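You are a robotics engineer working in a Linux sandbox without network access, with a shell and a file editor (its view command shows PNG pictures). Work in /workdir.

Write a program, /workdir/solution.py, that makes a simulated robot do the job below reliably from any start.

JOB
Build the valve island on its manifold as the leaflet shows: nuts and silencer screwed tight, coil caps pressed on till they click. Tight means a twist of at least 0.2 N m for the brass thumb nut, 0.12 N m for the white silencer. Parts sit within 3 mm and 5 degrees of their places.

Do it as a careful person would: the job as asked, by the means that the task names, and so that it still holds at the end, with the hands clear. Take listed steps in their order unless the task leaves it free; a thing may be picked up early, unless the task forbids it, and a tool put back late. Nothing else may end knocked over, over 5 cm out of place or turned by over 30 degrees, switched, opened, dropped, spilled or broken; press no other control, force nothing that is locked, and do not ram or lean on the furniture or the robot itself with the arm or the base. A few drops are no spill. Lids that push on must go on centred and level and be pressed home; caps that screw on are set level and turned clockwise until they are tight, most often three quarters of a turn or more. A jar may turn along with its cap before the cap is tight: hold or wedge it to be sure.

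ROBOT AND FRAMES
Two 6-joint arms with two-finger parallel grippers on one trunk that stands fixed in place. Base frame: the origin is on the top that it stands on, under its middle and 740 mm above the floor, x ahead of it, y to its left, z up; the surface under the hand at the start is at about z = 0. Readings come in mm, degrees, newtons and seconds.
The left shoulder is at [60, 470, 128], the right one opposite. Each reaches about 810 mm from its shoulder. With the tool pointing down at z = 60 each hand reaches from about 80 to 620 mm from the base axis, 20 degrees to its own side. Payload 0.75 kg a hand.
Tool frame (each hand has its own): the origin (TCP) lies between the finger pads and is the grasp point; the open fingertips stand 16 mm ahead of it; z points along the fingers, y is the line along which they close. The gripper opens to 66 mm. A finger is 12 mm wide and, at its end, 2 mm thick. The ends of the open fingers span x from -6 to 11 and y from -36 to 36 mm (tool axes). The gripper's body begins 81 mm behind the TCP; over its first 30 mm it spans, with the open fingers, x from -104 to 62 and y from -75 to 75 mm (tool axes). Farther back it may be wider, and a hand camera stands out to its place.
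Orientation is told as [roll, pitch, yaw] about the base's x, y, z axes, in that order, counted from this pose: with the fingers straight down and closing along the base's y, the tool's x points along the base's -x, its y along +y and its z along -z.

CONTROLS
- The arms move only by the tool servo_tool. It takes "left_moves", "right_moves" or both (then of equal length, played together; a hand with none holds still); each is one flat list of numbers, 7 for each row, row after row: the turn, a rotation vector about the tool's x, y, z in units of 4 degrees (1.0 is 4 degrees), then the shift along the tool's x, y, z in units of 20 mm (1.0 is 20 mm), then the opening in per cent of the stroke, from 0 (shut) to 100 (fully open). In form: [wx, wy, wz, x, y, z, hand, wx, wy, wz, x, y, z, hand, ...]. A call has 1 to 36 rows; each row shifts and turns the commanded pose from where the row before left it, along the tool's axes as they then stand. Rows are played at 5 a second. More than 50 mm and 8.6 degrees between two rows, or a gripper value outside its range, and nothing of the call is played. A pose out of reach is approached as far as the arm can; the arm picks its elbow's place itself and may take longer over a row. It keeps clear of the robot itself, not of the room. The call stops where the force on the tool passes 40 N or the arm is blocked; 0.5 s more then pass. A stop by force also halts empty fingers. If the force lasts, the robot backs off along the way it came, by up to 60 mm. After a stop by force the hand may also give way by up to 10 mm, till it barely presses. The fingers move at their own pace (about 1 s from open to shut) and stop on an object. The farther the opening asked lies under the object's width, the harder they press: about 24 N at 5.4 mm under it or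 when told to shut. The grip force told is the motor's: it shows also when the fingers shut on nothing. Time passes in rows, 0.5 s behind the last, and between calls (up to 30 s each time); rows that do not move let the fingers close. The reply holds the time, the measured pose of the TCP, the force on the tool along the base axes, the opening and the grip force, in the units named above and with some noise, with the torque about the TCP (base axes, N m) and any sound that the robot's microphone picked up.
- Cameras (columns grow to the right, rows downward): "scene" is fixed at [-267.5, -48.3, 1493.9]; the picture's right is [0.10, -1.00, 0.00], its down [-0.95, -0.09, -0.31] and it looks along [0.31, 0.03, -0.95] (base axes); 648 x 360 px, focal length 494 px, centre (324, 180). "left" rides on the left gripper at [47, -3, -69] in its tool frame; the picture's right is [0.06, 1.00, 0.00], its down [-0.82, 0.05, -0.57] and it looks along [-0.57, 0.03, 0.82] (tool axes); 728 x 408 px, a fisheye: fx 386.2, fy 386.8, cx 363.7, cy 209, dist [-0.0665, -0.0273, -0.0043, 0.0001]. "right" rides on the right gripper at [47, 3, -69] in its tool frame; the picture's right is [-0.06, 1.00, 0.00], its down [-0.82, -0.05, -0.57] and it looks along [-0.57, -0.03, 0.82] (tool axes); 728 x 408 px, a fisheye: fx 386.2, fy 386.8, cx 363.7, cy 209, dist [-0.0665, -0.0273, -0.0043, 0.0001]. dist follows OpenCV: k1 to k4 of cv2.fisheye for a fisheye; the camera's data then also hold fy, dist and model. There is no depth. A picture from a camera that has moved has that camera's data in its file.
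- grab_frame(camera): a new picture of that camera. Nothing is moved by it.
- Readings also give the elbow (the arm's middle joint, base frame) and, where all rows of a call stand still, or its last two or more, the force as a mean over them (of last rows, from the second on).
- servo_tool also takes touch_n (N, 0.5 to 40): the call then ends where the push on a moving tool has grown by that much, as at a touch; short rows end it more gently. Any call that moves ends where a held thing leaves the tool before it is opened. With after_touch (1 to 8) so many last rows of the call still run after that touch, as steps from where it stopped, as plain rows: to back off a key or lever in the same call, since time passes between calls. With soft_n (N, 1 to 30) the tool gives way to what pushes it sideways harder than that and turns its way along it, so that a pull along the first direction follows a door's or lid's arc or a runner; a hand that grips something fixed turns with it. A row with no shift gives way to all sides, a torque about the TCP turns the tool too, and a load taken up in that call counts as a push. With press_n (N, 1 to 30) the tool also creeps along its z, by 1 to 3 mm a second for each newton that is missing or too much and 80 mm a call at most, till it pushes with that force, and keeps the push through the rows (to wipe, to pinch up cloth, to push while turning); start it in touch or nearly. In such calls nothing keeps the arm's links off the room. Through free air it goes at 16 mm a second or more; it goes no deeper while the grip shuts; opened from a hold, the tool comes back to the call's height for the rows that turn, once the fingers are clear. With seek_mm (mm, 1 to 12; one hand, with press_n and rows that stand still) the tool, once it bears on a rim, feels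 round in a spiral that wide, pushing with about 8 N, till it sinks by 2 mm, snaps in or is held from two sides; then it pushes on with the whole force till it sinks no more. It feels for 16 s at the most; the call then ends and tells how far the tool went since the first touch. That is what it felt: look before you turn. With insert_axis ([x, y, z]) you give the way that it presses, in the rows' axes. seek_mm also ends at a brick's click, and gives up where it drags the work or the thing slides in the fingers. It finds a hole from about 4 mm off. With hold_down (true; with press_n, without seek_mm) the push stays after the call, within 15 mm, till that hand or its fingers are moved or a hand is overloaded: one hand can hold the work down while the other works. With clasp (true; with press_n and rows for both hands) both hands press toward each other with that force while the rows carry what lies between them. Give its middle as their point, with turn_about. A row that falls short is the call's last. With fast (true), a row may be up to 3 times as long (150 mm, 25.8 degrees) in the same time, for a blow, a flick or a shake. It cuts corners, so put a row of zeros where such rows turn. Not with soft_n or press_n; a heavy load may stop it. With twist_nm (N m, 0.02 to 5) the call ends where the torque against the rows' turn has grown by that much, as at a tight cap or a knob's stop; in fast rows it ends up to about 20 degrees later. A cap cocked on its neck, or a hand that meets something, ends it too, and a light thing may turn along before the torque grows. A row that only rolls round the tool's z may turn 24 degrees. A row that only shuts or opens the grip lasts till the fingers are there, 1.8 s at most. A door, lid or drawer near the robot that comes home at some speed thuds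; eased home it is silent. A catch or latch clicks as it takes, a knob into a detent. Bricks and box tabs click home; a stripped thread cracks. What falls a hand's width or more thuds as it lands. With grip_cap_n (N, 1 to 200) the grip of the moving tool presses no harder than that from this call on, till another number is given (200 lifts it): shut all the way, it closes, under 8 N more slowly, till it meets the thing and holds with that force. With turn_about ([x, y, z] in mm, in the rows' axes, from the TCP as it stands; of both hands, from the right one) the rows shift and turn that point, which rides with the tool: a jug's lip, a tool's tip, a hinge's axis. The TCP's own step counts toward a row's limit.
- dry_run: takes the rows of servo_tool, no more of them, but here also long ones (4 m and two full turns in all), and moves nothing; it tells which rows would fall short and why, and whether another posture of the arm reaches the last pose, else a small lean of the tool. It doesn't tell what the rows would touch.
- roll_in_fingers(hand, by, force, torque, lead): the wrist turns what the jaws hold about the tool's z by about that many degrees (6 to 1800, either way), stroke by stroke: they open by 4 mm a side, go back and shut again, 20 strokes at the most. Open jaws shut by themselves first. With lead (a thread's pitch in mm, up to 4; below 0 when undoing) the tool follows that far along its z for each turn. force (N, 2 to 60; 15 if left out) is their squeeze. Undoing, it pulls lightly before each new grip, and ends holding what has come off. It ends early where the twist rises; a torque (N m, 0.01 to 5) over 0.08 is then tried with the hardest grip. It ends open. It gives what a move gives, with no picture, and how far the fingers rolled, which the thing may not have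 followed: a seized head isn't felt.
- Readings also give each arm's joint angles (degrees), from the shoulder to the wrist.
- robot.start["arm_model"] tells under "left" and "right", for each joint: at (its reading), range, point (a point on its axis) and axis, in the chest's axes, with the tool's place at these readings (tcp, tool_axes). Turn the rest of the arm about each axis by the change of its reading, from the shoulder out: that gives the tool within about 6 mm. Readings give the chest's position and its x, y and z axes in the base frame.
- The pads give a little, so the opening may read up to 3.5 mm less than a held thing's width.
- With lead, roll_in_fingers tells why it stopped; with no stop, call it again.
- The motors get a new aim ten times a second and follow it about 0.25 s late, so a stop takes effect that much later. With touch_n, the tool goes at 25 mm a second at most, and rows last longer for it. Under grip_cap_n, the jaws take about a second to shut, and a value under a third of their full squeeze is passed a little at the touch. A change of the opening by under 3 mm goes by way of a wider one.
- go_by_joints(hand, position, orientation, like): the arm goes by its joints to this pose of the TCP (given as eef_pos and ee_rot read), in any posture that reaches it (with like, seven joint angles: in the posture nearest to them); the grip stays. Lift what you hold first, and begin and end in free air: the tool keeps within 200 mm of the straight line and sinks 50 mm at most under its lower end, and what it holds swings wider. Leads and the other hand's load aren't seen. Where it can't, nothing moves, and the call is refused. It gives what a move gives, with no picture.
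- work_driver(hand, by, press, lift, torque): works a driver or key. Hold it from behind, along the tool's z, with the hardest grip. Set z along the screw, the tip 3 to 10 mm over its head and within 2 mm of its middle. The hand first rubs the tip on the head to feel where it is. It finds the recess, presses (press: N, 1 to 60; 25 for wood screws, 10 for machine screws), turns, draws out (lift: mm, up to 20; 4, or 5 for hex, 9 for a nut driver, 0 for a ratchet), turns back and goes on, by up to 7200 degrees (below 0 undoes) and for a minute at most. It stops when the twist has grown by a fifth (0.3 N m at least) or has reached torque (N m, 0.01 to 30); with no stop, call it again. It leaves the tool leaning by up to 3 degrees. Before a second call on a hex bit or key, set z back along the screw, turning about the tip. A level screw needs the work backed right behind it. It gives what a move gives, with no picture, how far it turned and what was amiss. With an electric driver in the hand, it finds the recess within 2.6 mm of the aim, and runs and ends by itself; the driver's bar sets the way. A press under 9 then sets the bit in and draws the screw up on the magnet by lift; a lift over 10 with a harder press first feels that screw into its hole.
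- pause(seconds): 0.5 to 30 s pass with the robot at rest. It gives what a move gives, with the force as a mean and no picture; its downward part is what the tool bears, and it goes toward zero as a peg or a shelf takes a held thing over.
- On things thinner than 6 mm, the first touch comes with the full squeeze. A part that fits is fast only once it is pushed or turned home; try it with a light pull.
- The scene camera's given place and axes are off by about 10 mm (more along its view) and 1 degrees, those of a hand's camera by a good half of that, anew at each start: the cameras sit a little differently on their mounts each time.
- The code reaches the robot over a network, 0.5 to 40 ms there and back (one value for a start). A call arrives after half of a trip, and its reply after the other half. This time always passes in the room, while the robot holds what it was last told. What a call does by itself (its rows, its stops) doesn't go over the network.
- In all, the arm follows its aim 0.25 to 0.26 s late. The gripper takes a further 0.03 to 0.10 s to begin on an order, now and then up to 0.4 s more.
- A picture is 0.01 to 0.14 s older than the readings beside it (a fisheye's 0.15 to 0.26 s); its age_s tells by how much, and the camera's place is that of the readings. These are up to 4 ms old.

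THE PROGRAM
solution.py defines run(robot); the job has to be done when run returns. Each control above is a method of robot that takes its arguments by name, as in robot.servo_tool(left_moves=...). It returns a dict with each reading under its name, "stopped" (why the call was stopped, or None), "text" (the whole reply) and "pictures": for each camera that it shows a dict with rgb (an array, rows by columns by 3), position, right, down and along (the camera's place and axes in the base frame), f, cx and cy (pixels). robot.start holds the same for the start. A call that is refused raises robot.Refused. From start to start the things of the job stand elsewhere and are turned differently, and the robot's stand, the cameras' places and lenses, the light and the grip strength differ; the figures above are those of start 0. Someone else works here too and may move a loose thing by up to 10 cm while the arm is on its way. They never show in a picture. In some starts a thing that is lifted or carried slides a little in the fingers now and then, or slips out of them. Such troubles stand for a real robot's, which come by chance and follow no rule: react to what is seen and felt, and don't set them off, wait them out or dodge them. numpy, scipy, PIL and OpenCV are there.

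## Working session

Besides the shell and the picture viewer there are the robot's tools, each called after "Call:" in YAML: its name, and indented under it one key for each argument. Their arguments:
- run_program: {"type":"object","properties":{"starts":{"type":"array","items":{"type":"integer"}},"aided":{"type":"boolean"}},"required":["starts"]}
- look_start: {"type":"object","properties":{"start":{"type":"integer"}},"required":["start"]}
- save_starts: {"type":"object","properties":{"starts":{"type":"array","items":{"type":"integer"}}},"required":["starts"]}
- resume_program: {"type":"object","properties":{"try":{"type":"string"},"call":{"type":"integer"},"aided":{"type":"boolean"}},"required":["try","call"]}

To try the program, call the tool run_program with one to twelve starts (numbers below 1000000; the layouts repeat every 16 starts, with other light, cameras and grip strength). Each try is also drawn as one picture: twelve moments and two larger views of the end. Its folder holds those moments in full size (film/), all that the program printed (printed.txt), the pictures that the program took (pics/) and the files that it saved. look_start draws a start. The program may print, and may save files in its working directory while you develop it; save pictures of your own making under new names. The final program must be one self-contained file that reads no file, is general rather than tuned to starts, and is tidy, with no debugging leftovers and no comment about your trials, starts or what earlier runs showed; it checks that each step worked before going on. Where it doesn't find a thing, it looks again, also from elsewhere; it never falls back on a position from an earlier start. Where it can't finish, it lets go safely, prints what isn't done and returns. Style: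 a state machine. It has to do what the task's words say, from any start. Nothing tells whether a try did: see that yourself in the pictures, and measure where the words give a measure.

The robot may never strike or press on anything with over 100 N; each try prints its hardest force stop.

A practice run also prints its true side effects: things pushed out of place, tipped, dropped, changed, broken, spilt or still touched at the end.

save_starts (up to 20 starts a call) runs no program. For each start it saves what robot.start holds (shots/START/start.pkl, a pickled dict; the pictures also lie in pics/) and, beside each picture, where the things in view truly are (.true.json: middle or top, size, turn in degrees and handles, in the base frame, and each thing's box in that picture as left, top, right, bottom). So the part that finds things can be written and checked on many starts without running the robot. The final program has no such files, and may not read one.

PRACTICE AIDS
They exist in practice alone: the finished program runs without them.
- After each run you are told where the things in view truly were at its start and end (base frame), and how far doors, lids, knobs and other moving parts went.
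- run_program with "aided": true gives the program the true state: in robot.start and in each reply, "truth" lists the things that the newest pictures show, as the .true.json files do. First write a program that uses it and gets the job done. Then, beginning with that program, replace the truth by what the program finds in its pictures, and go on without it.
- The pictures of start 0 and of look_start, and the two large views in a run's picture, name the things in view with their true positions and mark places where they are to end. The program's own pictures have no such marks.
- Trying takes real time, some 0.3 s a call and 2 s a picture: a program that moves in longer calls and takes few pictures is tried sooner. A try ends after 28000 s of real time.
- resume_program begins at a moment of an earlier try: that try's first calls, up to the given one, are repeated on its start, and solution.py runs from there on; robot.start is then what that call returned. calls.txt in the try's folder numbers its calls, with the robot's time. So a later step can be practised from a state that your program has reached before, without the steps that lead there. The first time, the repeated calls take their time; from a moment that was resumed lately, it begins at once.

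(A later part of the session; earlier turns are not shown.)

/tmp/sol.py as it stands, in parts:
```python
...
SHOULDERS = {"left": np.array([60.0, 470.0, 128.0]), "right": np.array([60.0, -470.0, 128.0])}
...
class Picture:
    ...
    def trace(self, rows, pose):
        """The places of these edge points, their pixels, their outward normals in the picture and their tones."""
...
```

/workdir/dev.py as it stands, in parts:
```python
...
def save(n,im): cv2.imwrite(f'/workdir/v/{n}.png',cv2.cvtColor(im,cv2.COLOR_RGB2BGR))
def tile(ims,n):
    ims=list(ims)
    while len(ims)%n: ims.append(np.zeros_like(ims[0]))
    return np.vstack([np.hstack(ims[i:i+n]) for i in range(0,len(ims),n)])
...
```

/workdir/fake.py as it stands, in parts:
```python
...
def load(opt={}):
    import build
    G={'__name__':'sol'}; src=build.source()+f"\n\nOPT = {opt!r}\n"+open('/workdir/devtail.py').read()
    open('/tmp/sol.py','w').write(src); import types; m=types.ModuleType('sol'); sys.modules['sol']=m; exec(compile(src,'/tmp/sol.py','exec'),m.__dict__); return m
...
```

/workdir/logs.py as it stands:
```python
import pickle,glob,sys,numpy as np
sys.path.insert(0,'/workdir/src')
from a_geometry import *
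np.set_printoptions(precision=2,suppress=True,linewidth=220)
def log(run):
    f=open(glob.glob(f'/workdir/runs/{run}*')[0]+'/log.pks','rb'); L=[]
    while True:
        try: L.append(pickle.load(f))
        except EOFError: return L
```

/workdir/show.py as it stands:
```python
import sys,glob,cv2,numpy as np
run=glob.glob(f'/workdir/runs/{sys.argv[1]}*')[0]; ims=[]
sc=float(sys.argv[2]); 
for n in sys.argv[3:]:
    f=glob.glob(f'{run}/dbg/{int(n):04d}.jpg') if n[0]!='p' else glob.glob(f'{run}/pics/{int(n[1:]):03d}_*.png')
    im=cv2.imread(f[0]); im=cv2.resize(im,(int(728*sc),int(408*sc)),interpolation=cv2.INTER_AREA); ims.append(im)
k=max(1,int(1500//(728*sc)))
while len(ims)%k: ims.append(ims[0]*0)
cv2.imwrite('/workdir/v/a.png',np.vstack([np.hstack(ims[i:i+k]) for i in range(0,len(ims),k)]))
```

```bash
cd /workdir; cat > tr.sh <<'E'
#!/bin/bash
# tr.sh RUN [from to] : compact trace
f=$(ls -d /workdir/runs/$1*| head -1)/trace.txt
awk -v a=${2:-0} -v b=${3:-99999} '/^  #/{n=substr($1,2)+0} /^==/{n=substr($3,2)+0} n>=a&&n<=b' $f | grep -v grab_ | sed -E 's/ +/ /g; s/\[ /[/g; s/ \]/]/g; s/t_moves=//; s/ t[0-9.]+ / /; s/ \[[0-9.]+\]$//; s/servo //; s/real [0-9]+ cpu [0-9]+ //' | cut -c1-${W:-200}
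E
chmod +x tr.sh; ./tr.sh 013
```

```text
== choose @140 seal plate[0. -24.] part [0. 24. 32. 0.]
== approach @140 seal plate[0. -24.] part [59.95 338.78 13.14 0.02]
 #141 r 13 [-99.9 -354.9 273.2] e[-4.4 -0.9 4.1] w66.0 g0.1 F[0.1, 0.2, -2.2]
 #142 l 14 [42.7 338.9 71.1] e[-1.2 0.1 -1.6] w65.8 g0.2 F[-5.0, 2.1, 0.7]
 fit seal plate s0.95 n342 at [59.58 338.3 13.18 -0.03] tilt 0.0 d [0.06 0.02 -0.05 -0.37 -0.48 0.04]
== pick @143 seal plate[0. -24.] part [59.58 338.3 13.18 -0.03]
 #144 l 3 [64.8 339.3 71.5] e[1.2 1. -1.1] w41.9 g0.1 F[-4.8, 3.8, -1.5]
 #145 l 9 [64.6 338.6 35.7] e[1. 0.3 -1.4] w41.9 g0.1 F[0.6, -0.3, 1.9]
 landed [63.58 338.3 37.18] [0.11 -0.06 -0.02 -0.99 0.31 1.43] sag [0.12 1.06 0.5 -0.14 -0.05 0.22]
 #146 l 4 [65.1 338.5 28.8] e[1.5 0.2 1.1] w41.9 g0.0 F[1.2, -1.1, 2.5]
 #147 l 4 [64.9 338.5 28.6] e[1.3 0.2 0.9] w25.2 g23.3 F[0.3, -0.4, 6.4]
 #148 l 6 [64.5 338.8 53.9] e[0.9 0.5 1.3] w25.2 g23.1 F[0.3, 0.2, -3.7]
== put_down @148 seal plate[0. -24.] part [59.58 338.3 13.18 -0.03]
 #149 l 27 [-227.1 8.9 40.] e[1.6 0.7 -0.4] w25.2 g22.9 F[-0.2, -1.8, 3.2]
 fit seal plate s0.94 n243 at [-232.62 9.02 24.59 -0.16] tilt 0.2 d [0.04 0.09 -0. -0.4 0.29 0.52]
 #151 l 8 [-227.8 8. 17.7] e[0.6 0.1 3.9] w25.2 g22.7 F[-0.2, -0.6, 13.8]
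 #152 l 1 [-227.8 8. 17.8] e[-0. 0. 0.1] w25.2 g22.6 F[-0.6, 0.8, -0.5]
 #153 l 3 [-227.6 6.8 18.1] e[0.2 -1.2 0.4] w33.8 g0.0 F[-0.7, -4.3, 0.0]
 #154 l 4 [-227.6 8.8 31.] e[0.2 0.8 -3.2] w34.0 g0.0 F[0.7, -0.2, -4.5]
== choose @154 seal plate[0. -24.] part [-233.45 8.13 0. -0.06]
== approach @154 seal plate[0. -24.] part [-233.45 8.13 0. -0.06]
 #155 l 15 [-101. 471. 269.7] e[-0.1 2.1 -0.1] w66.1 g0.1 F[-3.6, 0.7, -3.7]
 #156 r 14 [-249.2 7.4 57.2] e[0.2 -0.7 -2.3] w66.0 g0.2 F[-0.9, -5.3, -0.1]
 fit seal plate s0.97 n342 at [-233.07 11.14 1.41 0.15] tilt 0.1 d [0.04 0.14 0.21 -0.87 0.51 1.41]
== pick @157 seal plate[0. -24.] part [-233.07 11.14 1.41 0.15]
 #158 r 3 [-228. 11.5 57.6] e[1. 0.4 -1.9] w42.0 g0.0 F[-1.7, -6.2, -0.8]
 #159 r 9 [-226.9 11.9 24.5] e[2.1 0.7 -0.9] w42.0 g0.1 F[-0.2, 0.6, 2.9]
 #160 r 9 [-226.7 11.1 25.2] e[2.4 -0.1 -0.2] w42.0 g0.1 F[0.0, 0.1, 1.9]
 #161 r 9 [-227. 11.8 24.6] e[2.1 0.6 -0.8] w42.0 g0.1 F[0.3, 1.3, 2.6]
 landed [-229.07 11.15 25.41] [-0.04 -0.03 0.33 -2.07 0.62 0.83] sag [0.03 0.81 0.61 0.17 -0.06 -0.23]
 #162 r 4 [-227.2 12.5 17.6] e[1.8 1.4 1.7] w41.5 g0.2 F[-0.7, -0.5, 10.7]
 #163 r 4 [-227.2 12.6 17.6] e[1.8 1.5 1.7] w25.1 g23.4 F[0.1, 0.0, 11.5]
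 #164 r 6 [-227.4 11.7 40.3] e[1.7 0.6 -0.6] w25.1 g23.5 F[0.2, 0.7, -2.8]
== mount @164 seal plate[0. -24.] part [-233.07 11.14 1.41 0.15]
 #165 r 19 [6.6 -24. 71.6] e[0.7 -1.4 -3.5] w25.1 g23.5 F[-0.7, 0.1, 1.1]
 fit seal plate s0.93 n203 at [-0.55 -23.8 56.01 -1.08] tilt 0.7 d [-0.24 0.3 -0.99 -1.21 1.52 0.53]
 fit group s0.48 n456 at [-0.2 0.67 -0.06 -0.1] tilt 0.0 d [-0.01 0.01 -0.1 -0.2 0.67 -0.06]
 #167 r 8 [7.8 -23.5 61.6] e[1. -0.2 0.5] w25.1 g23.1 F[0.1, 1.0, 2.6]
 #168 r 9 [7.3 -23.3 61.6] e[0.6 0. 0.5] w25.1 g22.9 F[2.9, 0.1, 2.1]
 landed [6.74 -23.3 61.11] [0.09 0.13 -0.01 -0.58 0.03 -0.45] sag [-0.12 0.99 0.6 0.17 -0.09 -0.43]
 #169 r 3 [6.7 -22.7 52.9] e[-0.1 0.6 -1.2] w25.1 g22.8 F[0.6, 1.1, 1.8]
 #170 r 4 [6.6 -23. 47.5] e[-0.2 0.3 1.9] w25.1 g22.7 F[1.1, 0.9, 9.5]
 fit seal plate s0.94 n203 at [-0.28 -23. 31.75 -0.06] tilt 0.2 d [-0.08 -0.07 0.02 0.03 -0. 0.07]
 #172 r 1 [6.6 -23. 47.7] e[0. -0. 0.2] w25.1 g22.6 F[0.4, -0.1, -0.8]
 #173 r 3 [6.3 -22.7 47.8] e[-0.3 0.3 0.3] w34.1 g0.0 F[-0.5, 0.0, -0.2]
 #174 r 4 [6.6 -22.6 61.7] e[0.1 0.4 -2.3] w34.1 g0.1 F[1.2, 0.7, -4.0]
 fit group s0.47 n382 at [-0.04 0.5 0.05 -0.09] tilt 0.0 d [0.01 0.01 -0.09 -0.04 0.5 0.05]
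 fit seal plate s1.00 n218 at [-0.17 -23.12 31.94 -0.09] tilt 0.2 d [-0.03 0.19 0.01 -0.09 0.38 -0.11]
== choose @175 seal plate[0. -72.] part [-0.09 -23.62 32. -0.09]
== approach @175 seal plate[0. -72.] part [58.58 395.33 12.73 0.04]
 #176 r 5 [7.4 -22.6 109.4] e[0.9 0.4 -2.5] w34.1 g0.2 F[0.0, 1.4, -3.4]
 #177 r 12 [-98.2 -354.7 271.2] e[-2.7 -0.7 2.1] w66.1 g0.1 F[1.5, 0.8, -2.6]
 #178 l 12 [44.5 392.7 72.5] e[1.9 -2.6 0.2] w66.1 g0.1 F[-2.3, 1.6, 0.9]
 fit seal plate s0.94 n342 at [60.46 394.17 13.57 -0.02] tilt 0.1 d [0.05 -0.07 -0.06 -0.63 0.09 0.84]
== pick @179 seal plate[0. -72.] part [60.46 394.17 13.57 -0.02]
 #180 l 3 [64.4 393. 72.1] e[-0.1 -1.1 -0.2] w42.1 g0.0 F[-4.9, 1.3, 0.5]
 #181 l 9 [65.8 393.1 38.2] e[1.3 -1.1 0.6] w42.1 g0.0 F[0.8, -0.2, 2.5]
 #182 l 9 [65.2 392.2 37.2] e[0.7 -1.9 -0.4] w42.1 g0.0 F[1.8, -0.7, 2.6]
 #183 l 9 [63.8 393.6 37.4] e[-0.7 -0.6 -0.2] w42.1 g0.1 F[1.1, -0.5, 3.1]
 landed [64.46 394.16 37.57] [-0.19 -0.02 0.14 0.67 -0.57 0.19] sag [0.29 1.12 0.28 -0.1 -0.15 0.32]
 #184 l 4 [64.5 393.8 27.7] e[0.1 -0.4 -0.4] w42.1 g0.1 F[1.2, -1.1, 2.3]
 #185 l 4 [64.4 393.5 27.6] e[-0.1 -0.7 -0.5] w24.9 g23.0 F[-0.2, -0.4, 6.0]
 #186 l 6 [65.1 393.7 53.6] e[0.6 -0.4 0.5] w24.9 g22.6 F[0.5, -0.2, -4.6]
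== put_down @186 seal plate[0. -72.] part [60.46 394.17 13.57 -0.02]
 #187 l 30 [-232.2 8.9 38.8] e[-2.1 1.5 -0.3] w24.9 g23.0 F[0.1, -2.6, 2.7]
 fit seal plate s0.96 n243 at [-237.25 8.95 24.35 -0.44] tilt 0.3 d [0.04 0.23 -0.35 -1.43 -0.49 0.07]
 #189 l 8 [-230.7 8.2 17.9] e[-1.6 0.4 4.9] w25.1 g22.9 F[-0.1, 1.1, 14.8]
 #190 l 1 [-230.6 8.2 18.] e[0.1 0. 0.1] w25.1 g23.1 F[-0.6, -3.8, 4.7]
 #191 l 3 [-231.3 8.4 17.7] e[-0.6 0.2 -0.2] w34.2 g0.1 F[-0.6, -3.9, 1.0]
 #192 l 4 [-231.5 10.3 31.8] e[-0.8 2.1 -2.6] w33.8 g0.0 F[0.0, -1.0, -2.8]
== choose @192 seal plate[0. -72.] part [-235.8 8.37 0. -0.36]
== approach @192 seal plate[0. -72.] part [-235.8 8.37 0. -0.36]
 #193 l 15 [-101.6 470.5 268.7] e[-0.6 1.6 -1.1] w65.8 g0.1 F[-3.8, 0.4, -3.9]
 #194 r 14 [-252. 7.5 55.1] e[-0.2 -1. -4.4] w66.1 g0.0 F[-0.6, -6.2, 0.9]
 fit seal plate s0.97 n342 at [-235.67 11.98 1.37 -0.29] tilt 0.1 d [0.03 0.14 0.07 0.11 -0.14 1.37]
== pick @195 seal plate[0. -72.] part [-235.67 11.98 1.37 -0.29]
 #196 r 3 [-230.7 13.3 57.9] e[1. 1.4 -1.6] w42.0 g0.1 F[-0.2, -6.3, -1.0]
 #197 r 9 [-230.9 12. 24.7] e[0.7 0. -0.7] w42.0 g0.1 F[1.0, -0.9, 2.3]
 landed [-231.67 11.96 25.37] [0.06 -0.15 0. -0.75 0.02 0.68] sag [-0.1 0.69 0.89 0.04 -0.39 -0.32]
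 #198 r 4 [-231. 12.8 17.6] e[0.7 0.9 1.7] w41.3 g0.1 F[-0.5, -2.7, 10.4]
 #199 r 4 [-231. 13.4 17.5] e[0.7 1.5 1.6] w25.1 g22.3 F[-1.0, -3.8, 7.6]
 #200 r 6 [-231.6 12.4 40.] e[0. 0.5 -0.9] w25.1 g23.4 F[0.8, 1.0, -5.1]
== mount @200 seal plate[0. -72.] part [-235.67 11.98 1.37 -0.29]
 #201 r 19 [6.6 -70.9 72.7] e[1.8 -0.4 -2.4] w25.1 g23.0 F[1.1, 1.2, 3.4]
 fit seal plate s0.95 n206 at [0.92 -71.15 56.45 -0.14] tilt 0.4 d [-0.02 0.39 0.05 -0.99 1.44 0.4]
 fit group s0.73 n522 at [-0.31 0.31 -0.79 -0.02] tilt 0.0 d [-0.04 0.01 -0.02 -0.31 0.31 -0.79]
 #203 r 8 [4.5 -71.7 61.1] e[-0.7 -0.1 0.6] w25.1 g23.3 F[0.5, 0.3, 2.3]
 #204 r 9 [5.4 -71.2 60.8] e[0.1 0.4 0.3] w25.1 g23.1 F[0.7, 1.3, 2.3]
 landed [5.26 -71.62 60.5] [-0. 0.26 -0.29 -0.14 0.39 -0.32] sag [-0.17 0.88 0.75 0.04 -0.27 -0.16]
 #205 r 3 [5.4 -70.7 53.6] e[0.1 0.9 0.1] w25.1 g22.8 F[0.7, 0.5, 1.8]
 #206 r 4 [5.3 -70.6 47.] e[0.1 1. 2.] w25.1 g22.3 F[-0.3, 0.5, 11.0]
 fit seal plate s0.95 n207 at [-0.15 -70.69 31.22 0.32] tilt 0.2 d [0. -0.09 0. 0.01 0. 0.04]
 #208 r 1 [5.4 -70.8 47.2] e[0.1 -0.2 0.2] w25.1 g22.8 F[-0.5, -1.4, -1.3]
 #209 r 3 [5.1 -70.3 47.3] e[-0.2 0.3 0.3] w34.1 g0.0 F[-1.5, -1.4, -0.8]
 #210 r 4 [5.9 -70.7 62.6] e[0.6 -0.2 -0.9] w34.1 g0.1 F[0.1, -0.8, -4.3]
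 fit group s0.75 n416 at [-0.11 0.22 -0.4 -0.04] tilt 0.0 d [-0. -0. -0.04 -0.11 0.22 -0.4]
 fit seal plate s0.99 n219 at [0.1 -71.17 31.66 0.21] tilt 0.2 d [-0.14 0.19 0.25 0.27 0.61 0.06]
== choose @211 blue valve[0. 72.] part [0.27 -71.39 32. 0.21]
== approach @211 blue valve[0. 72.] part [178.32 345.91 -1.53 -148.24]
 #212 r 4 [5.5 -71.3 99.4] e[0.2 -0.7 -0.1] w34.1 g0.1 F[0.8, 1.3, -3.9]
 #213 r 10 [-96.8 -354.8 273.7] e[-1.3 -0.8 4.6] w65.9 g0.1 F[-0.1, 0.0, -3.3]
 #214 l 26 [192.1 353.9 66.6] e[0.2 -0.5 -2.8] w65.8 g0.0 F[-5.9, 2.2, -0.5]
 fit blue valve s0.64 n407 at [179.51 344.74 0.54 -148.05] tilt 0.2 d [0.07 -0.14 0.18 -1.64 0.36 2.07]
 fit blue valve s0.40 n461 at [179.23 344.59 0.22 31.92] tilt 0.1 d [-0.04 -0.13 0.16 1.33 -0.35 1.75]
== pick @215 blue valve[0. 72.] part [179.51 344.74 0.54 -148.05]
 #216 l 3 [176.5 341.1 68.9] e[0.4 -1.5 -0.5] w42.1 g0.1 F[10.1, -4.7, -1.0]
 #217 l 8 [176.9 341.4 44.8] e[0.8 -1.3 0.2] w42.1 g0.1 F[2.1, -1.1, 2.2]
 #218 l 9 [175.1 341.1 43.4] e[-1. -1.5 -1.2] w42.1 g0.1 F[-0.2, 0.3, 2.1]
 #219 l 9 [175.6 340.5 44.3] e[-0.5 -2.2 -0.2] w42.1 g0.1 F[1.4, 0.5, 3.1]
 landed [176.11 342.63 44.54] [0.15 0.09 0.07 -1.6 1.56 0.21] sag [0.29 1.22 0.29 0.02 -0.12 0.31]
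 #220 l 6 [175.1 340.8 25.9] e[-1. -1.8 -0.6] w42.1 g0.1 F[1.1, -1.6, 2.3]
 #221 l 4 [174.8 340.9 23.6] e[-1.3 -1.7 -3.] w25.8 g22.6 F[-4.2, 0.9, 2.4]
 #222 l 6 [174.9 341.1 47.5] e[-1.2 -1.5 -4.1] w25.8 g23.5 F[1.3, -0.4, -5.1]
== mount @222 blue valve[0. 72.] part [179.51 344.74 0.54 -148.05]
 #223 l 34 [3.2 71.8 79.5] e[-2.7 -0.9 -2.5] w25.8 g22.8 F[-0.5, 2.0, 1.0]
 fit blue valve s0.62 n258 at [-2.97 71.2 56.94 -0.42] tilt 1.6 d [-0.61 -2.02 -0.29 -0.59 0.51 0.85]
 fit group s0.76 n1015 at [0.3 0.63 -0.73 -0.01] tilt 0.1 d [0.11 0.02 -0.01 0.3 0.63 -0.73]
 #225 l 8 [6.3 72.1 70.] e[-1.4 -0.5 3.2] w25.8 g22.8 F[0.8, -2.0, 8.9]
 #226 l 9 [7.2 72.8 69.9] e[-0.5 0.2 3.1] w25.8 g23.4 F[2.0, -3.3, 13.0]
 landed [7.67 72.58 66.82] [-0.06 -0.13 0.15 0.61 0.27 -3.07] sag [0.11 1.06 0.45 -0.1 -0.06 0.17]
 #227 l 3 [7.6 72.4 69.9] e[-0.1 -0.1 10.1] w25.8 g23.0 F[-1.7, 1.3, 16.6]
 fit blue valve s0.63 n257 at [0.96 71.73 47.41 -0.17] tilt 2.1 d [-0.01 -1.5 -0.04 0.28 0.01 0.13]
 #229 l 4 [6.8 73.1 75.3] e[-0.9 0.5 1.] w25.8 g23.3 F[0.0, -0.4, -3.8]
 fit blue valve s0.64 n257 at [0.29 72.5 52.97 0.05] tilt 2.1 d [0.03 -0.41 -0.05 0.19 0.03 -0.24]
 fit group s0.77 n934 at [0.28 0.4 -0.06 0.03] tilt 0.0 d [-0.03 -0.03 0.03 0.28 0.4 -0.06]
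 #231 l 8 [6.2 72.5 66.7] e[-1.6 0. -0.8] w25.8 g22.9 F[3.0, -4.8, 11.8]
 #232 l 9 [9.6 72.5 66.1] e[1.7 0. -1.5] w25.8 g22.7 F[0.6, -2.0, 2.0]
 #233 l 9 [7.6 72.6 66.3] e[-0.2 0.1 -1.2] w25.8 g23.3 F[-3.2, 3.6, 2.7]
 landed [7.81 72.47 67.19] [-0.14 0.1 -0.05 0.12 0.08 0.87] sag [-0.02 0.91 0.83 0.04 -0.27 0.15]
 #234 l 3 [8.4 72.1 58.8] e[0.5 -0.3 -1.7] w25.8 g23.3 F[0.7, -1.3, 5.2]
 #235 l 3 [8.8 71.7 58.6] e[0.9 -0.7 3.9] w25.8 g23.4 F[2.8, -3.7, 13.0]
 fit blue valve s0.64 n256 at [1.55 71.21 36.74 0.01] tilt 2.2 d [-0.18 -2.23 0.12 0.21 -0.01 0.3]
 #237 l 1 [9.3 71.5 59.6] e[0.5 -0.3 1.1] w25.8 g22.7 F[-4.7, 8.1, -1.5]
 #238 l 3 [9.4 71.5 59.6] e[0.6 -0.3 1.1] w33.7 g0.1 F[-2.4, 3.5, -0.3]
 #239 l 6 [9.4 71.8 80.1] e[0.6 0. -3.4] w33.7 g0.0 F[0.3, 1.4, -3.3]
 fit group s0.76 n930 at [0.23 0.33 -0.05 0.02] tilt 0.1 d [-0.06 -0.04 0.02 0.23 0.33 -0.05]
 fit blue valve s0.12 n292 at [-0.22 72.5 34.68 -0.16] tilt 0.0 d [0.08 0.02 -0.19 -0.4 0.14 -0.2]
== choose @240 silver valve[0. 24.] part [-0.4 72.14 35. -0.16]
== approach @240 silver valve[0. 24.] part [-104.26 304.64 0.65 77.36]
 #241 l 4 [9.3 72.3 116.8] e[0.5 0.5 -2.9] w33.7 g0.2 F[-7.1, 10.6, -2.0]
 #242 l 20 [-104.8 287.7 73.1] e[3. -1.3 1.4] w65.8 g0.0 F[0.2, -0.4, 2.6]
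 fit silver valve s0.81 n407 at [-104.71 301.43 1.51 77.27] tilt 0.3 d [0.12 -0.12 -0.09 -0.73 -0.26 0.87]
 fit silver valve s0.54 n461 at [-104.66 301.37 1.03 -102.73] tilt 0.3 d [0.03 0.19 -0.09 -0.47 0.33 0.39]
== pick @243 silver valve[0. 24.] part [-104.71 301.43 1.51 77.27]
 #244 l 3 [-102.1 304.2 75.3] e[1.7 -1.1 3.6] w41.7 g0.1 F[4.2, -4.0, 0.2]
 #245 l 9 [-102.6 305.1 45.7] e[1.2 -0.2 0.2] w41.7 g0.1 F[0.7, -1.3, 2.4]
 #246 l 9 [-103. 304. 46.3] e[0.8 -1.4 0.8] w41.7 g0.0 F[0.3, 0.1, 3.1]
 #247 l 9 [-103.5 304.8 45.5] e[0.3 -0.6 -0.] w41.7 g0.0 F[0.6, 0.0, 3.0]
 landed [-103.83 305.33 45.51] [0.09 0.11 -0.02 0.47 -0.45 0.03] sag [0.12 1.02 0.5 0.18 -0.29 0.14]
 #248 l 6 [-103.1 305.2 27.4] e[0.7 -0.2 -0.1] w41.7 g0.0 F[-0.5, -1.1, 2.7]
 #249 l 4 [-103.4 305.8 26.1] e[0.4 0.4 -1.4] w25.8 g23.2 F[0.2, 1.5, 1.5]
 #250 l 6 [-102.8 304.6 55.3] e[1.1 -0.7 2.8] w25.8 g23.3 F[0.3, -1.0, -4.8]
== put_down @250 silver valve[0. 24.] part [-104.71 301.43 1.51 77.27]
 #251 l 21 [-168. 153.7 56.6] e[61.4 146. 7.] w0.0 g13.1 F[1.8, -4.6, -0.1] ['stopped in row 12 (left hand): the held thing left the tool; the commanded pose is now the measured one']
!! put_down Trouble('the left arm was stopped: stopped in row 12 (left hand): the held thing left the tool; the commanded pose is now the measured one')
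Traceback (most recent call last):
 File "solution.py", line 1449, in run
 job.run(getattr(job, OPT.get('at', name)))
 ~~~~~~~^^^^^^^^^^^^^^^^^^^^^^^^^^^^^^^^^^^
 File "solution.py", line 1077, in run
 state = state()
 File "solution.py", line 1432, in state
 try: return f(job)
 ~^^^^^
 File "solution.py", line 1289, in put_down
 self.travel(shift(z=25) @ self.spot @ self.grip)
 ~~~~~~~~~~~^^^^^^^^^^^^^^^^^^^^^^^^^^^^^^^^^^^^^
 File "solution.py", line 1108, in travel
 arm.follow([arm.calibration.joints(pose) for pose in rise + cross + upright_way(poses[-1], goal)], learn=0.5)
 ~~~~~~~~~~^^^^^^^^^^^^^^^^^^^^^^^^^^^^^^^^^^^^^^^^^^^^^^^^^^^^^^^^^^^^^^^^^^^^^^^^^^^^^^^^^^^^^^^^^^^^^^^^^^^
 File "solution.py", line 862, in follow
 raise Trouble(f"the {self.side} arm was stopped: {stopped}")
<run_path>.Trouble: the left arm was stopped: stopped in row 12 (left hand): the held thing left the tool; the commanded pose is now the measured one
```

```bash
cd /workdir; python3 show.py 013 1 215 224 228 236 240 243
```

```text
(no output)
```

View /workdir/v/a.png

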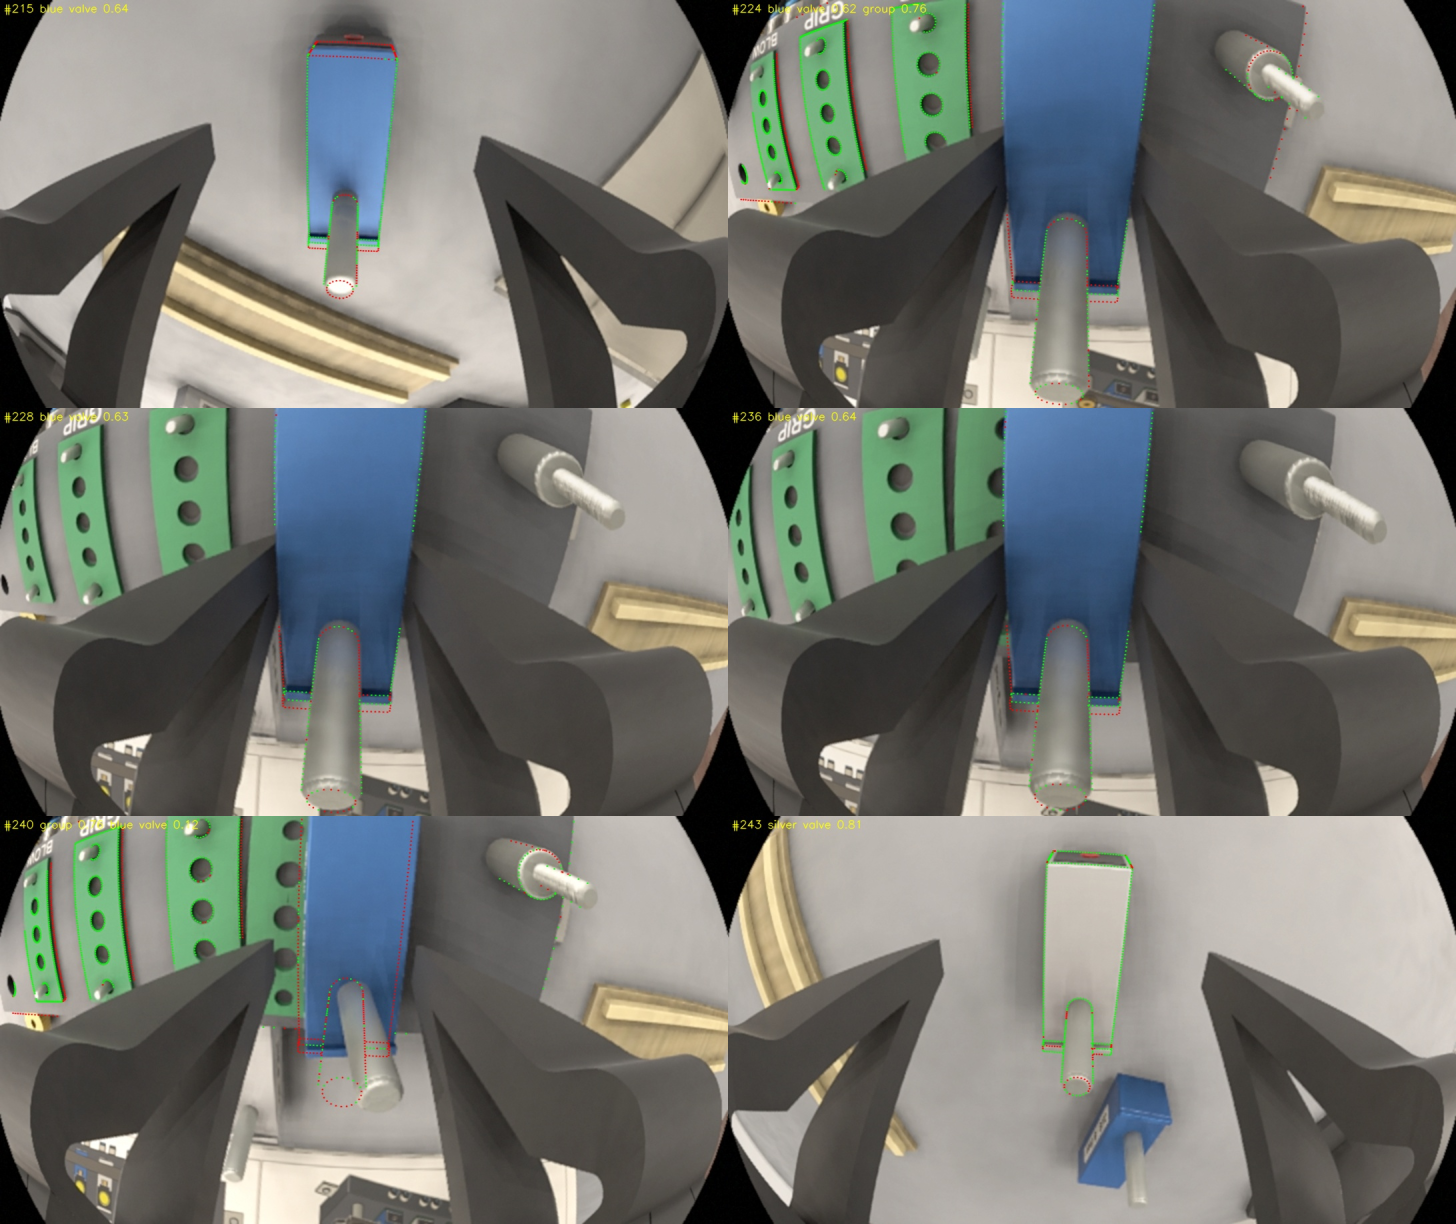

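```bash
cd /workdir; cat > t9.py <<'E'
from logs import *
last={}
for run in sys.argv[2:]:
  for n,name,kw,r,A in log(run):
    if name in('grab_frame','start') and r.get('truth'):
        T=[t for t in r['truth'] if sys.argv[1] in t['name']]
        print(n,[(np.round(t['centre'],1).tolist(),t.get('yaw'),t.get('size')) for t in T if abs(t['centre'][0]-370)<40 or sys.argv[1]!='plate'])
print(T[0] if T else r['truth'][0])
E
python3 t9.py plate 013 | cut -c1-330; python3 show.py 013 1 166 175 202 211
```

```text
140 [([371.0, -30.0, 34.0], -90.0, [26.0, 70.0, 3.0]), ([372.0, 16.0, 45.0], -90.0, [26.0, 70.0, 3.0])]
143 [([371.0, -30.0, 34.0], -90.0, [26.0, 70.0, 3.0]), ([372.0, 16.0, 45.0], -90.0, [26.0, 70.0, 3.0])]
150 [([371.0, -30.0, 34.0], -90.0, [26.0, 70.0, 3.0]), ([372.0, 16.0, 45.0], -90.0, [26.0, 70.0, 3.0])]
157 [([371.0, -30.0, 34.0], -90.0, [26.0, 70.0, 3.0]), ([372.0, 16.0, 45.0], -90.0, [26.0, 70.0, 3.0])]
166 [([370.0, -79.0, 58.0], -91.0, [26.0, 70.0, 3.0]), ([371.0, -30.0, 34.0], -90.0, [26.0, 70.0, 3.0]), ([372.0, 16.0, 45.0], -90.0, [26.0, 70.0, 3.0])]
171 [([371.0, -78.0, 34.0], -90.0, [26.0, 70.0, 3.0]), ([371.0, -30.0, 34.0], -90.0, [26.0, 70.0, 3.0]), ([372.0, 16.0, 45.0], -90.0, [26.0, 70.0, 3.0])]
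175 [([370.0, -78.0, 34.0], -90.0, [26.0, 70.0, 3.0]), ([371.0, -30.0, 34.0], -90.0, [26.0, 70.0, 3.0]), ([372.0, 16.0, 45.0], -90.0, [26.0, 70.0, 3.0])]
179 [([370.0, -78.0, 34.0], -90.0, [26.0, 70.0, 3.0]), ([371.0, -30.0, 34.0], -90.0, [26.0, 70.0, 3.0]), ([372.0, 16.0, 45.0], -90.0, [26.0, 70.0, 3.0])]
188 [([370.0, -78.0, 34.0], -90.0, [26.0, 70.0, 3.0]), ([371.0, -30.0, 34.0], -90.0, [26.0, 70.0, 3.0]), ([372.0, 16.0, 45.0], -90.0, [26.0, 70.0, 3.0])]
195 [([370.0, -78.0, 34.0], -90.0, [26.0, 70.0, 3.0]), ([371.0, -30.0, 34.0], -90.0, [26.0, 70.0, 3.0]), ([372.0, 16.0, 45.0], -90.0, [26.0, 70.0, 3.0])]
202 [([372.0, -127.0, 59.0], -90.0, [26.0, 70.0, 3.0]), ([370.0, -78.0, 34.0], -90.0, [26.0, 70.0, 3.0]), ([371.0, -30.0, 34.0], -90.0, [26.0, 70.0, 3.0]), ([372.0, 16.0, 45.0], -90.0, [26.0, 70.0, 3.0])]
207 [([371.0, -126.0, 34.0], -90.0, [26.0, 70.0, 3.0]), ([370.0, -78.0, 34.0], -90.0, [26.0, 70.0, 3.0]), ([371.0, -30.0, 34.0], -90.0, [26.0, 70.0, 3.0]), ([372.0, 16.0, 45.0], -90.0, [26.0, 70.0, 3.0])]
211 [([371.0, -126.0, 34.0], -90.0, [26.0, 70.0, 3.0]), ([370.0, -78.0, 34.0], -90.0, [26.0, 70.0, 3.0]), ([371.0, -30.0, 34.0], -90.0, [26.0, 70.0, 3.0]), ([372.0, 16.0, 45.0], -90.0, [26.0, 70.0, 3.0])]
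215 [([371.0, -126.0, 34.0], -90.0, [26.0, 70.0, 3.0]), ([370.0, -78.0, 34.0], -90.0, [26.0, 70.0, 3.0]), ([371.0, -30.0, 34.0], -90.0, [26.0, 70.0, 3.0]), ([372.0, 16.0, 45.0], -90.0, [26.0, 70.0, 3.0])]
224 [([371.0, -126.0, 34.0], -90.0, [26.0, 70.0, 3.0]), ([370.0, -78.0, 34.0], -90.0, [26.0, 70.0, 3.0]), ([371.0, -30.0, 34.0], -90.0, [26.0, 70.0, 3.0]), ([372.0, 16.0, 45.0], -90.0, [26.0, 70.0, 3.0])]
228 [([371.0, -126.0, 34.0], -90.0, [26.0, 70.0, 3.0]), ([370.0, -78.0, 34.0], -90.0, [26.0, 70.0, 3.0]), ([371.0, -30.0, 34.0], -90.0, [26.0, 70.0, 3.0]), ([373.0, 16.0, 44.0], -90.0, [26.0, 70.0, 3.0])]
230 [([371.0, -126.0, 34.0], -90.0, [26.0, 70.0, 3.0]), ([370.0, -78.0, 34.0], -90.0, [26.0, 70.0, 3.0]), ([371.0, -30.0, 34.0], -90.0, [26.0, 70.0, 3.0]), ([373.0, 11.0, 42.0], -86.0, [26.0, 70.0, 3.0])]
236 [([371.0, -126.0, 34.0], -90.0, [26.0, 70.0, 3.0]), ([370.0, -78.0, 34.0], -90.0, [26.0, 70.0, 3.0]), ([371.0, -30.0, 34.0], -90.0, [26.0, 70.0, 3.0]), ([373.0, -2.0, 34.0], -93.0, [26.0, 70.0, 3.0])]
240 [([371.0, -126.0, 34.0], -90.0, [26.0, 70.0, 3.0]), ([370.0, -78.0, 34.0], -90.0, [26.0, 70.0, 3.0]), ([371.0, -30.0, 34.0], -90.0, [26.0, 70.0, 3.0]), ([373.0, -2.0, 34.0], -93.0, [26.0, 70.0, 3.0])]
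243 [([371.0, -126.0, 34.0], -90.0, [26.0, 70.0, 3.0]), ([370.0, -78.0, 34.0], -90.0, [26.0, 70.0, 3.0]), ([371.0, -30.0, 34.0], -90.0, [26.0, 70.0, 3.0]), ([373.0, -2.0, 34.0], -93.0, [26.0, 70.0, 3.0])]
{'name': 'green seal plate', 'centre': [371.0, -126.0, 34.0], 'size': [26.0, 70.0, 3.0], 'yaw': -90.0, 'tilt': 0, 'foot_top_z': [32.0, 35.0]}
```

View /workdir/v/a.png

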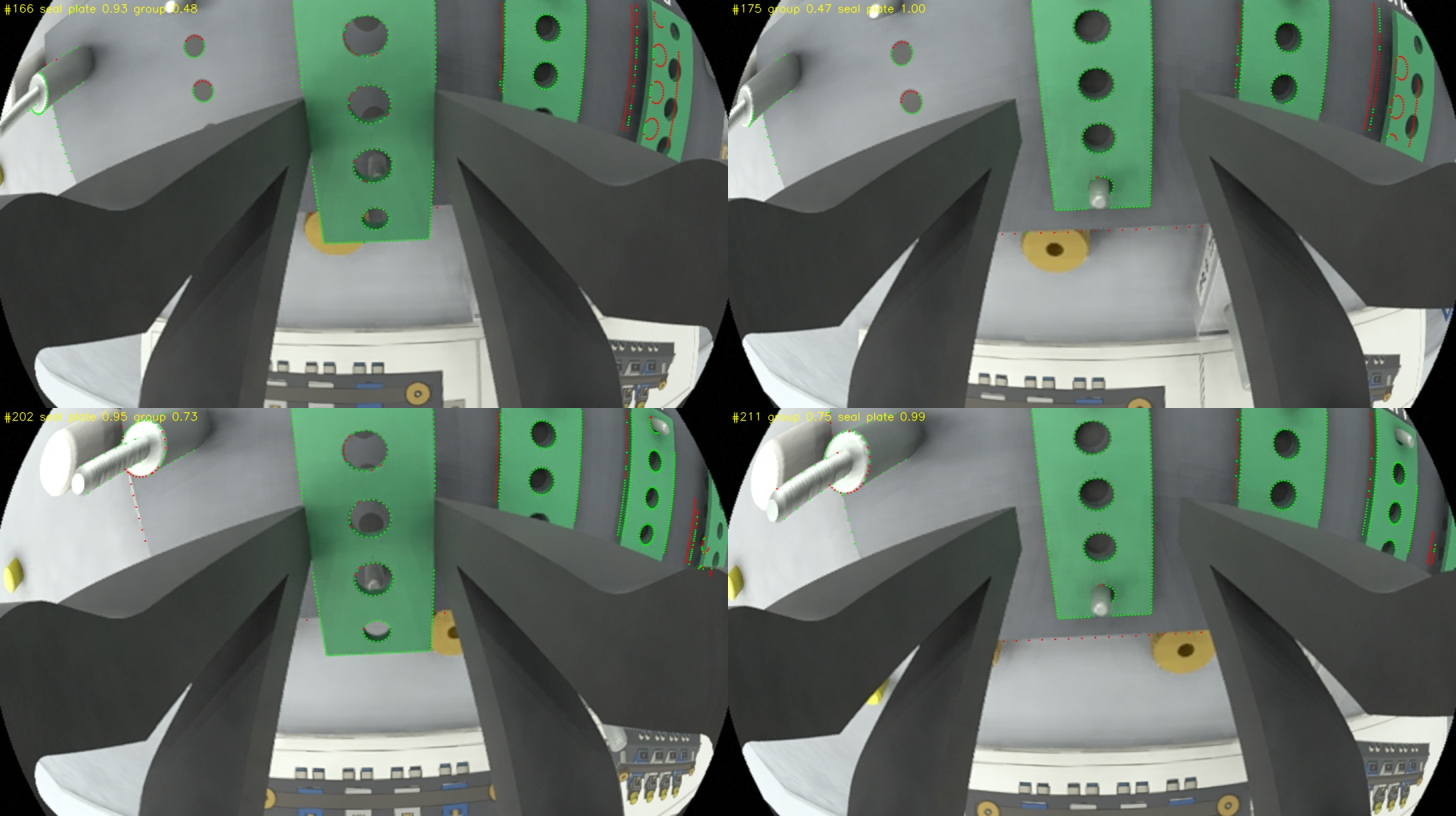

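```bash
cd /workdir; ls runs/013_start1/pics | grep png | tr '\n' ' '; cat >> logs.py <<'E'
import cv2,json
def shots(run):
    """call number -> (side, picture data, width)"""
    d=glob.glob(f'/workdir/runs/{run}*')[0]; F=sorted(f for f in glob.glob(d+'/pics/*.png')); out={}; w={}
    J={f:json.load(open(f[:-3]+'json')) for f in F}; used=set()
    for n,name,kw,r,A in log(run):
        for h in SHOULDERS: w[h]=r.get(h+'_width',w.get(h))
        if name=='grab_frame':
            h=kw['camera']; p=dict(r['pictures'][h])
            c=[f for f in F if f not in used and f.endswith(h+'.png') and '/000_' not in f and np.abs(np.array(J[f].get('position',J[f].get('pos',[0,0,0])))-p['position']).max()<.11]
            if c: used.add(c[0]); p['rgb']=cv2.imread(c[0])[...,::-1].copy(); out[n]=h,p,w[h]
    return out
E
cat runs/013_start1/pics/$(ls runs/013_start1/pics | head -1); python3 - <<'E'
from logs import *
from dev import save,tile
S=shots('013'); print(list(S))
def crop(n,x,y,w=120,h=130,s=4): return cv2.resize((255*(S[n][1]['rgb'][y:y+h,x:x+w]/255.)**.8).astype(np.uint8),None,fx=s,fy=s,interpolation=cv2.INTER_CUBIC)
save('a',tile([crop(215,290,20),crop(215,285,180),crop(243,295,170),crop(224,275,190),crop(224,275,278),crop(243,300,20)],3))
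E
```

```text
170_right.png 174_left.png 182_left.png 190_right.png 200_right.png 205_right.png 210_right.png 214_left.png 225_left.png 232_right.png 240_right.png 245_right.png 250_right.png 254_left.png 264_left.png 268_left.png 271_left.png 277_left.png 281_left.png 284_left.png {"position": [325.1, -21.4, 133.0], "right": [0.0884, 0.9951, 0.0442], "down": [0.8031, -0.0974, 0.5878], "along": [0.5892, -0.0164, -0.8078], "f": 386.2, "cx": 363.7, "cy": 209.0, "fy": 386.8, "dist": [-0.0665, -0.0273, -0.0043, 0.0001], "model": "fisheye", "age_s": 0.224}[143, 150, 157, 166, 171, 175, 179, 188, 195, 202, 207, 211, 215, 224, 228, 230, 236, 240, 243]
```

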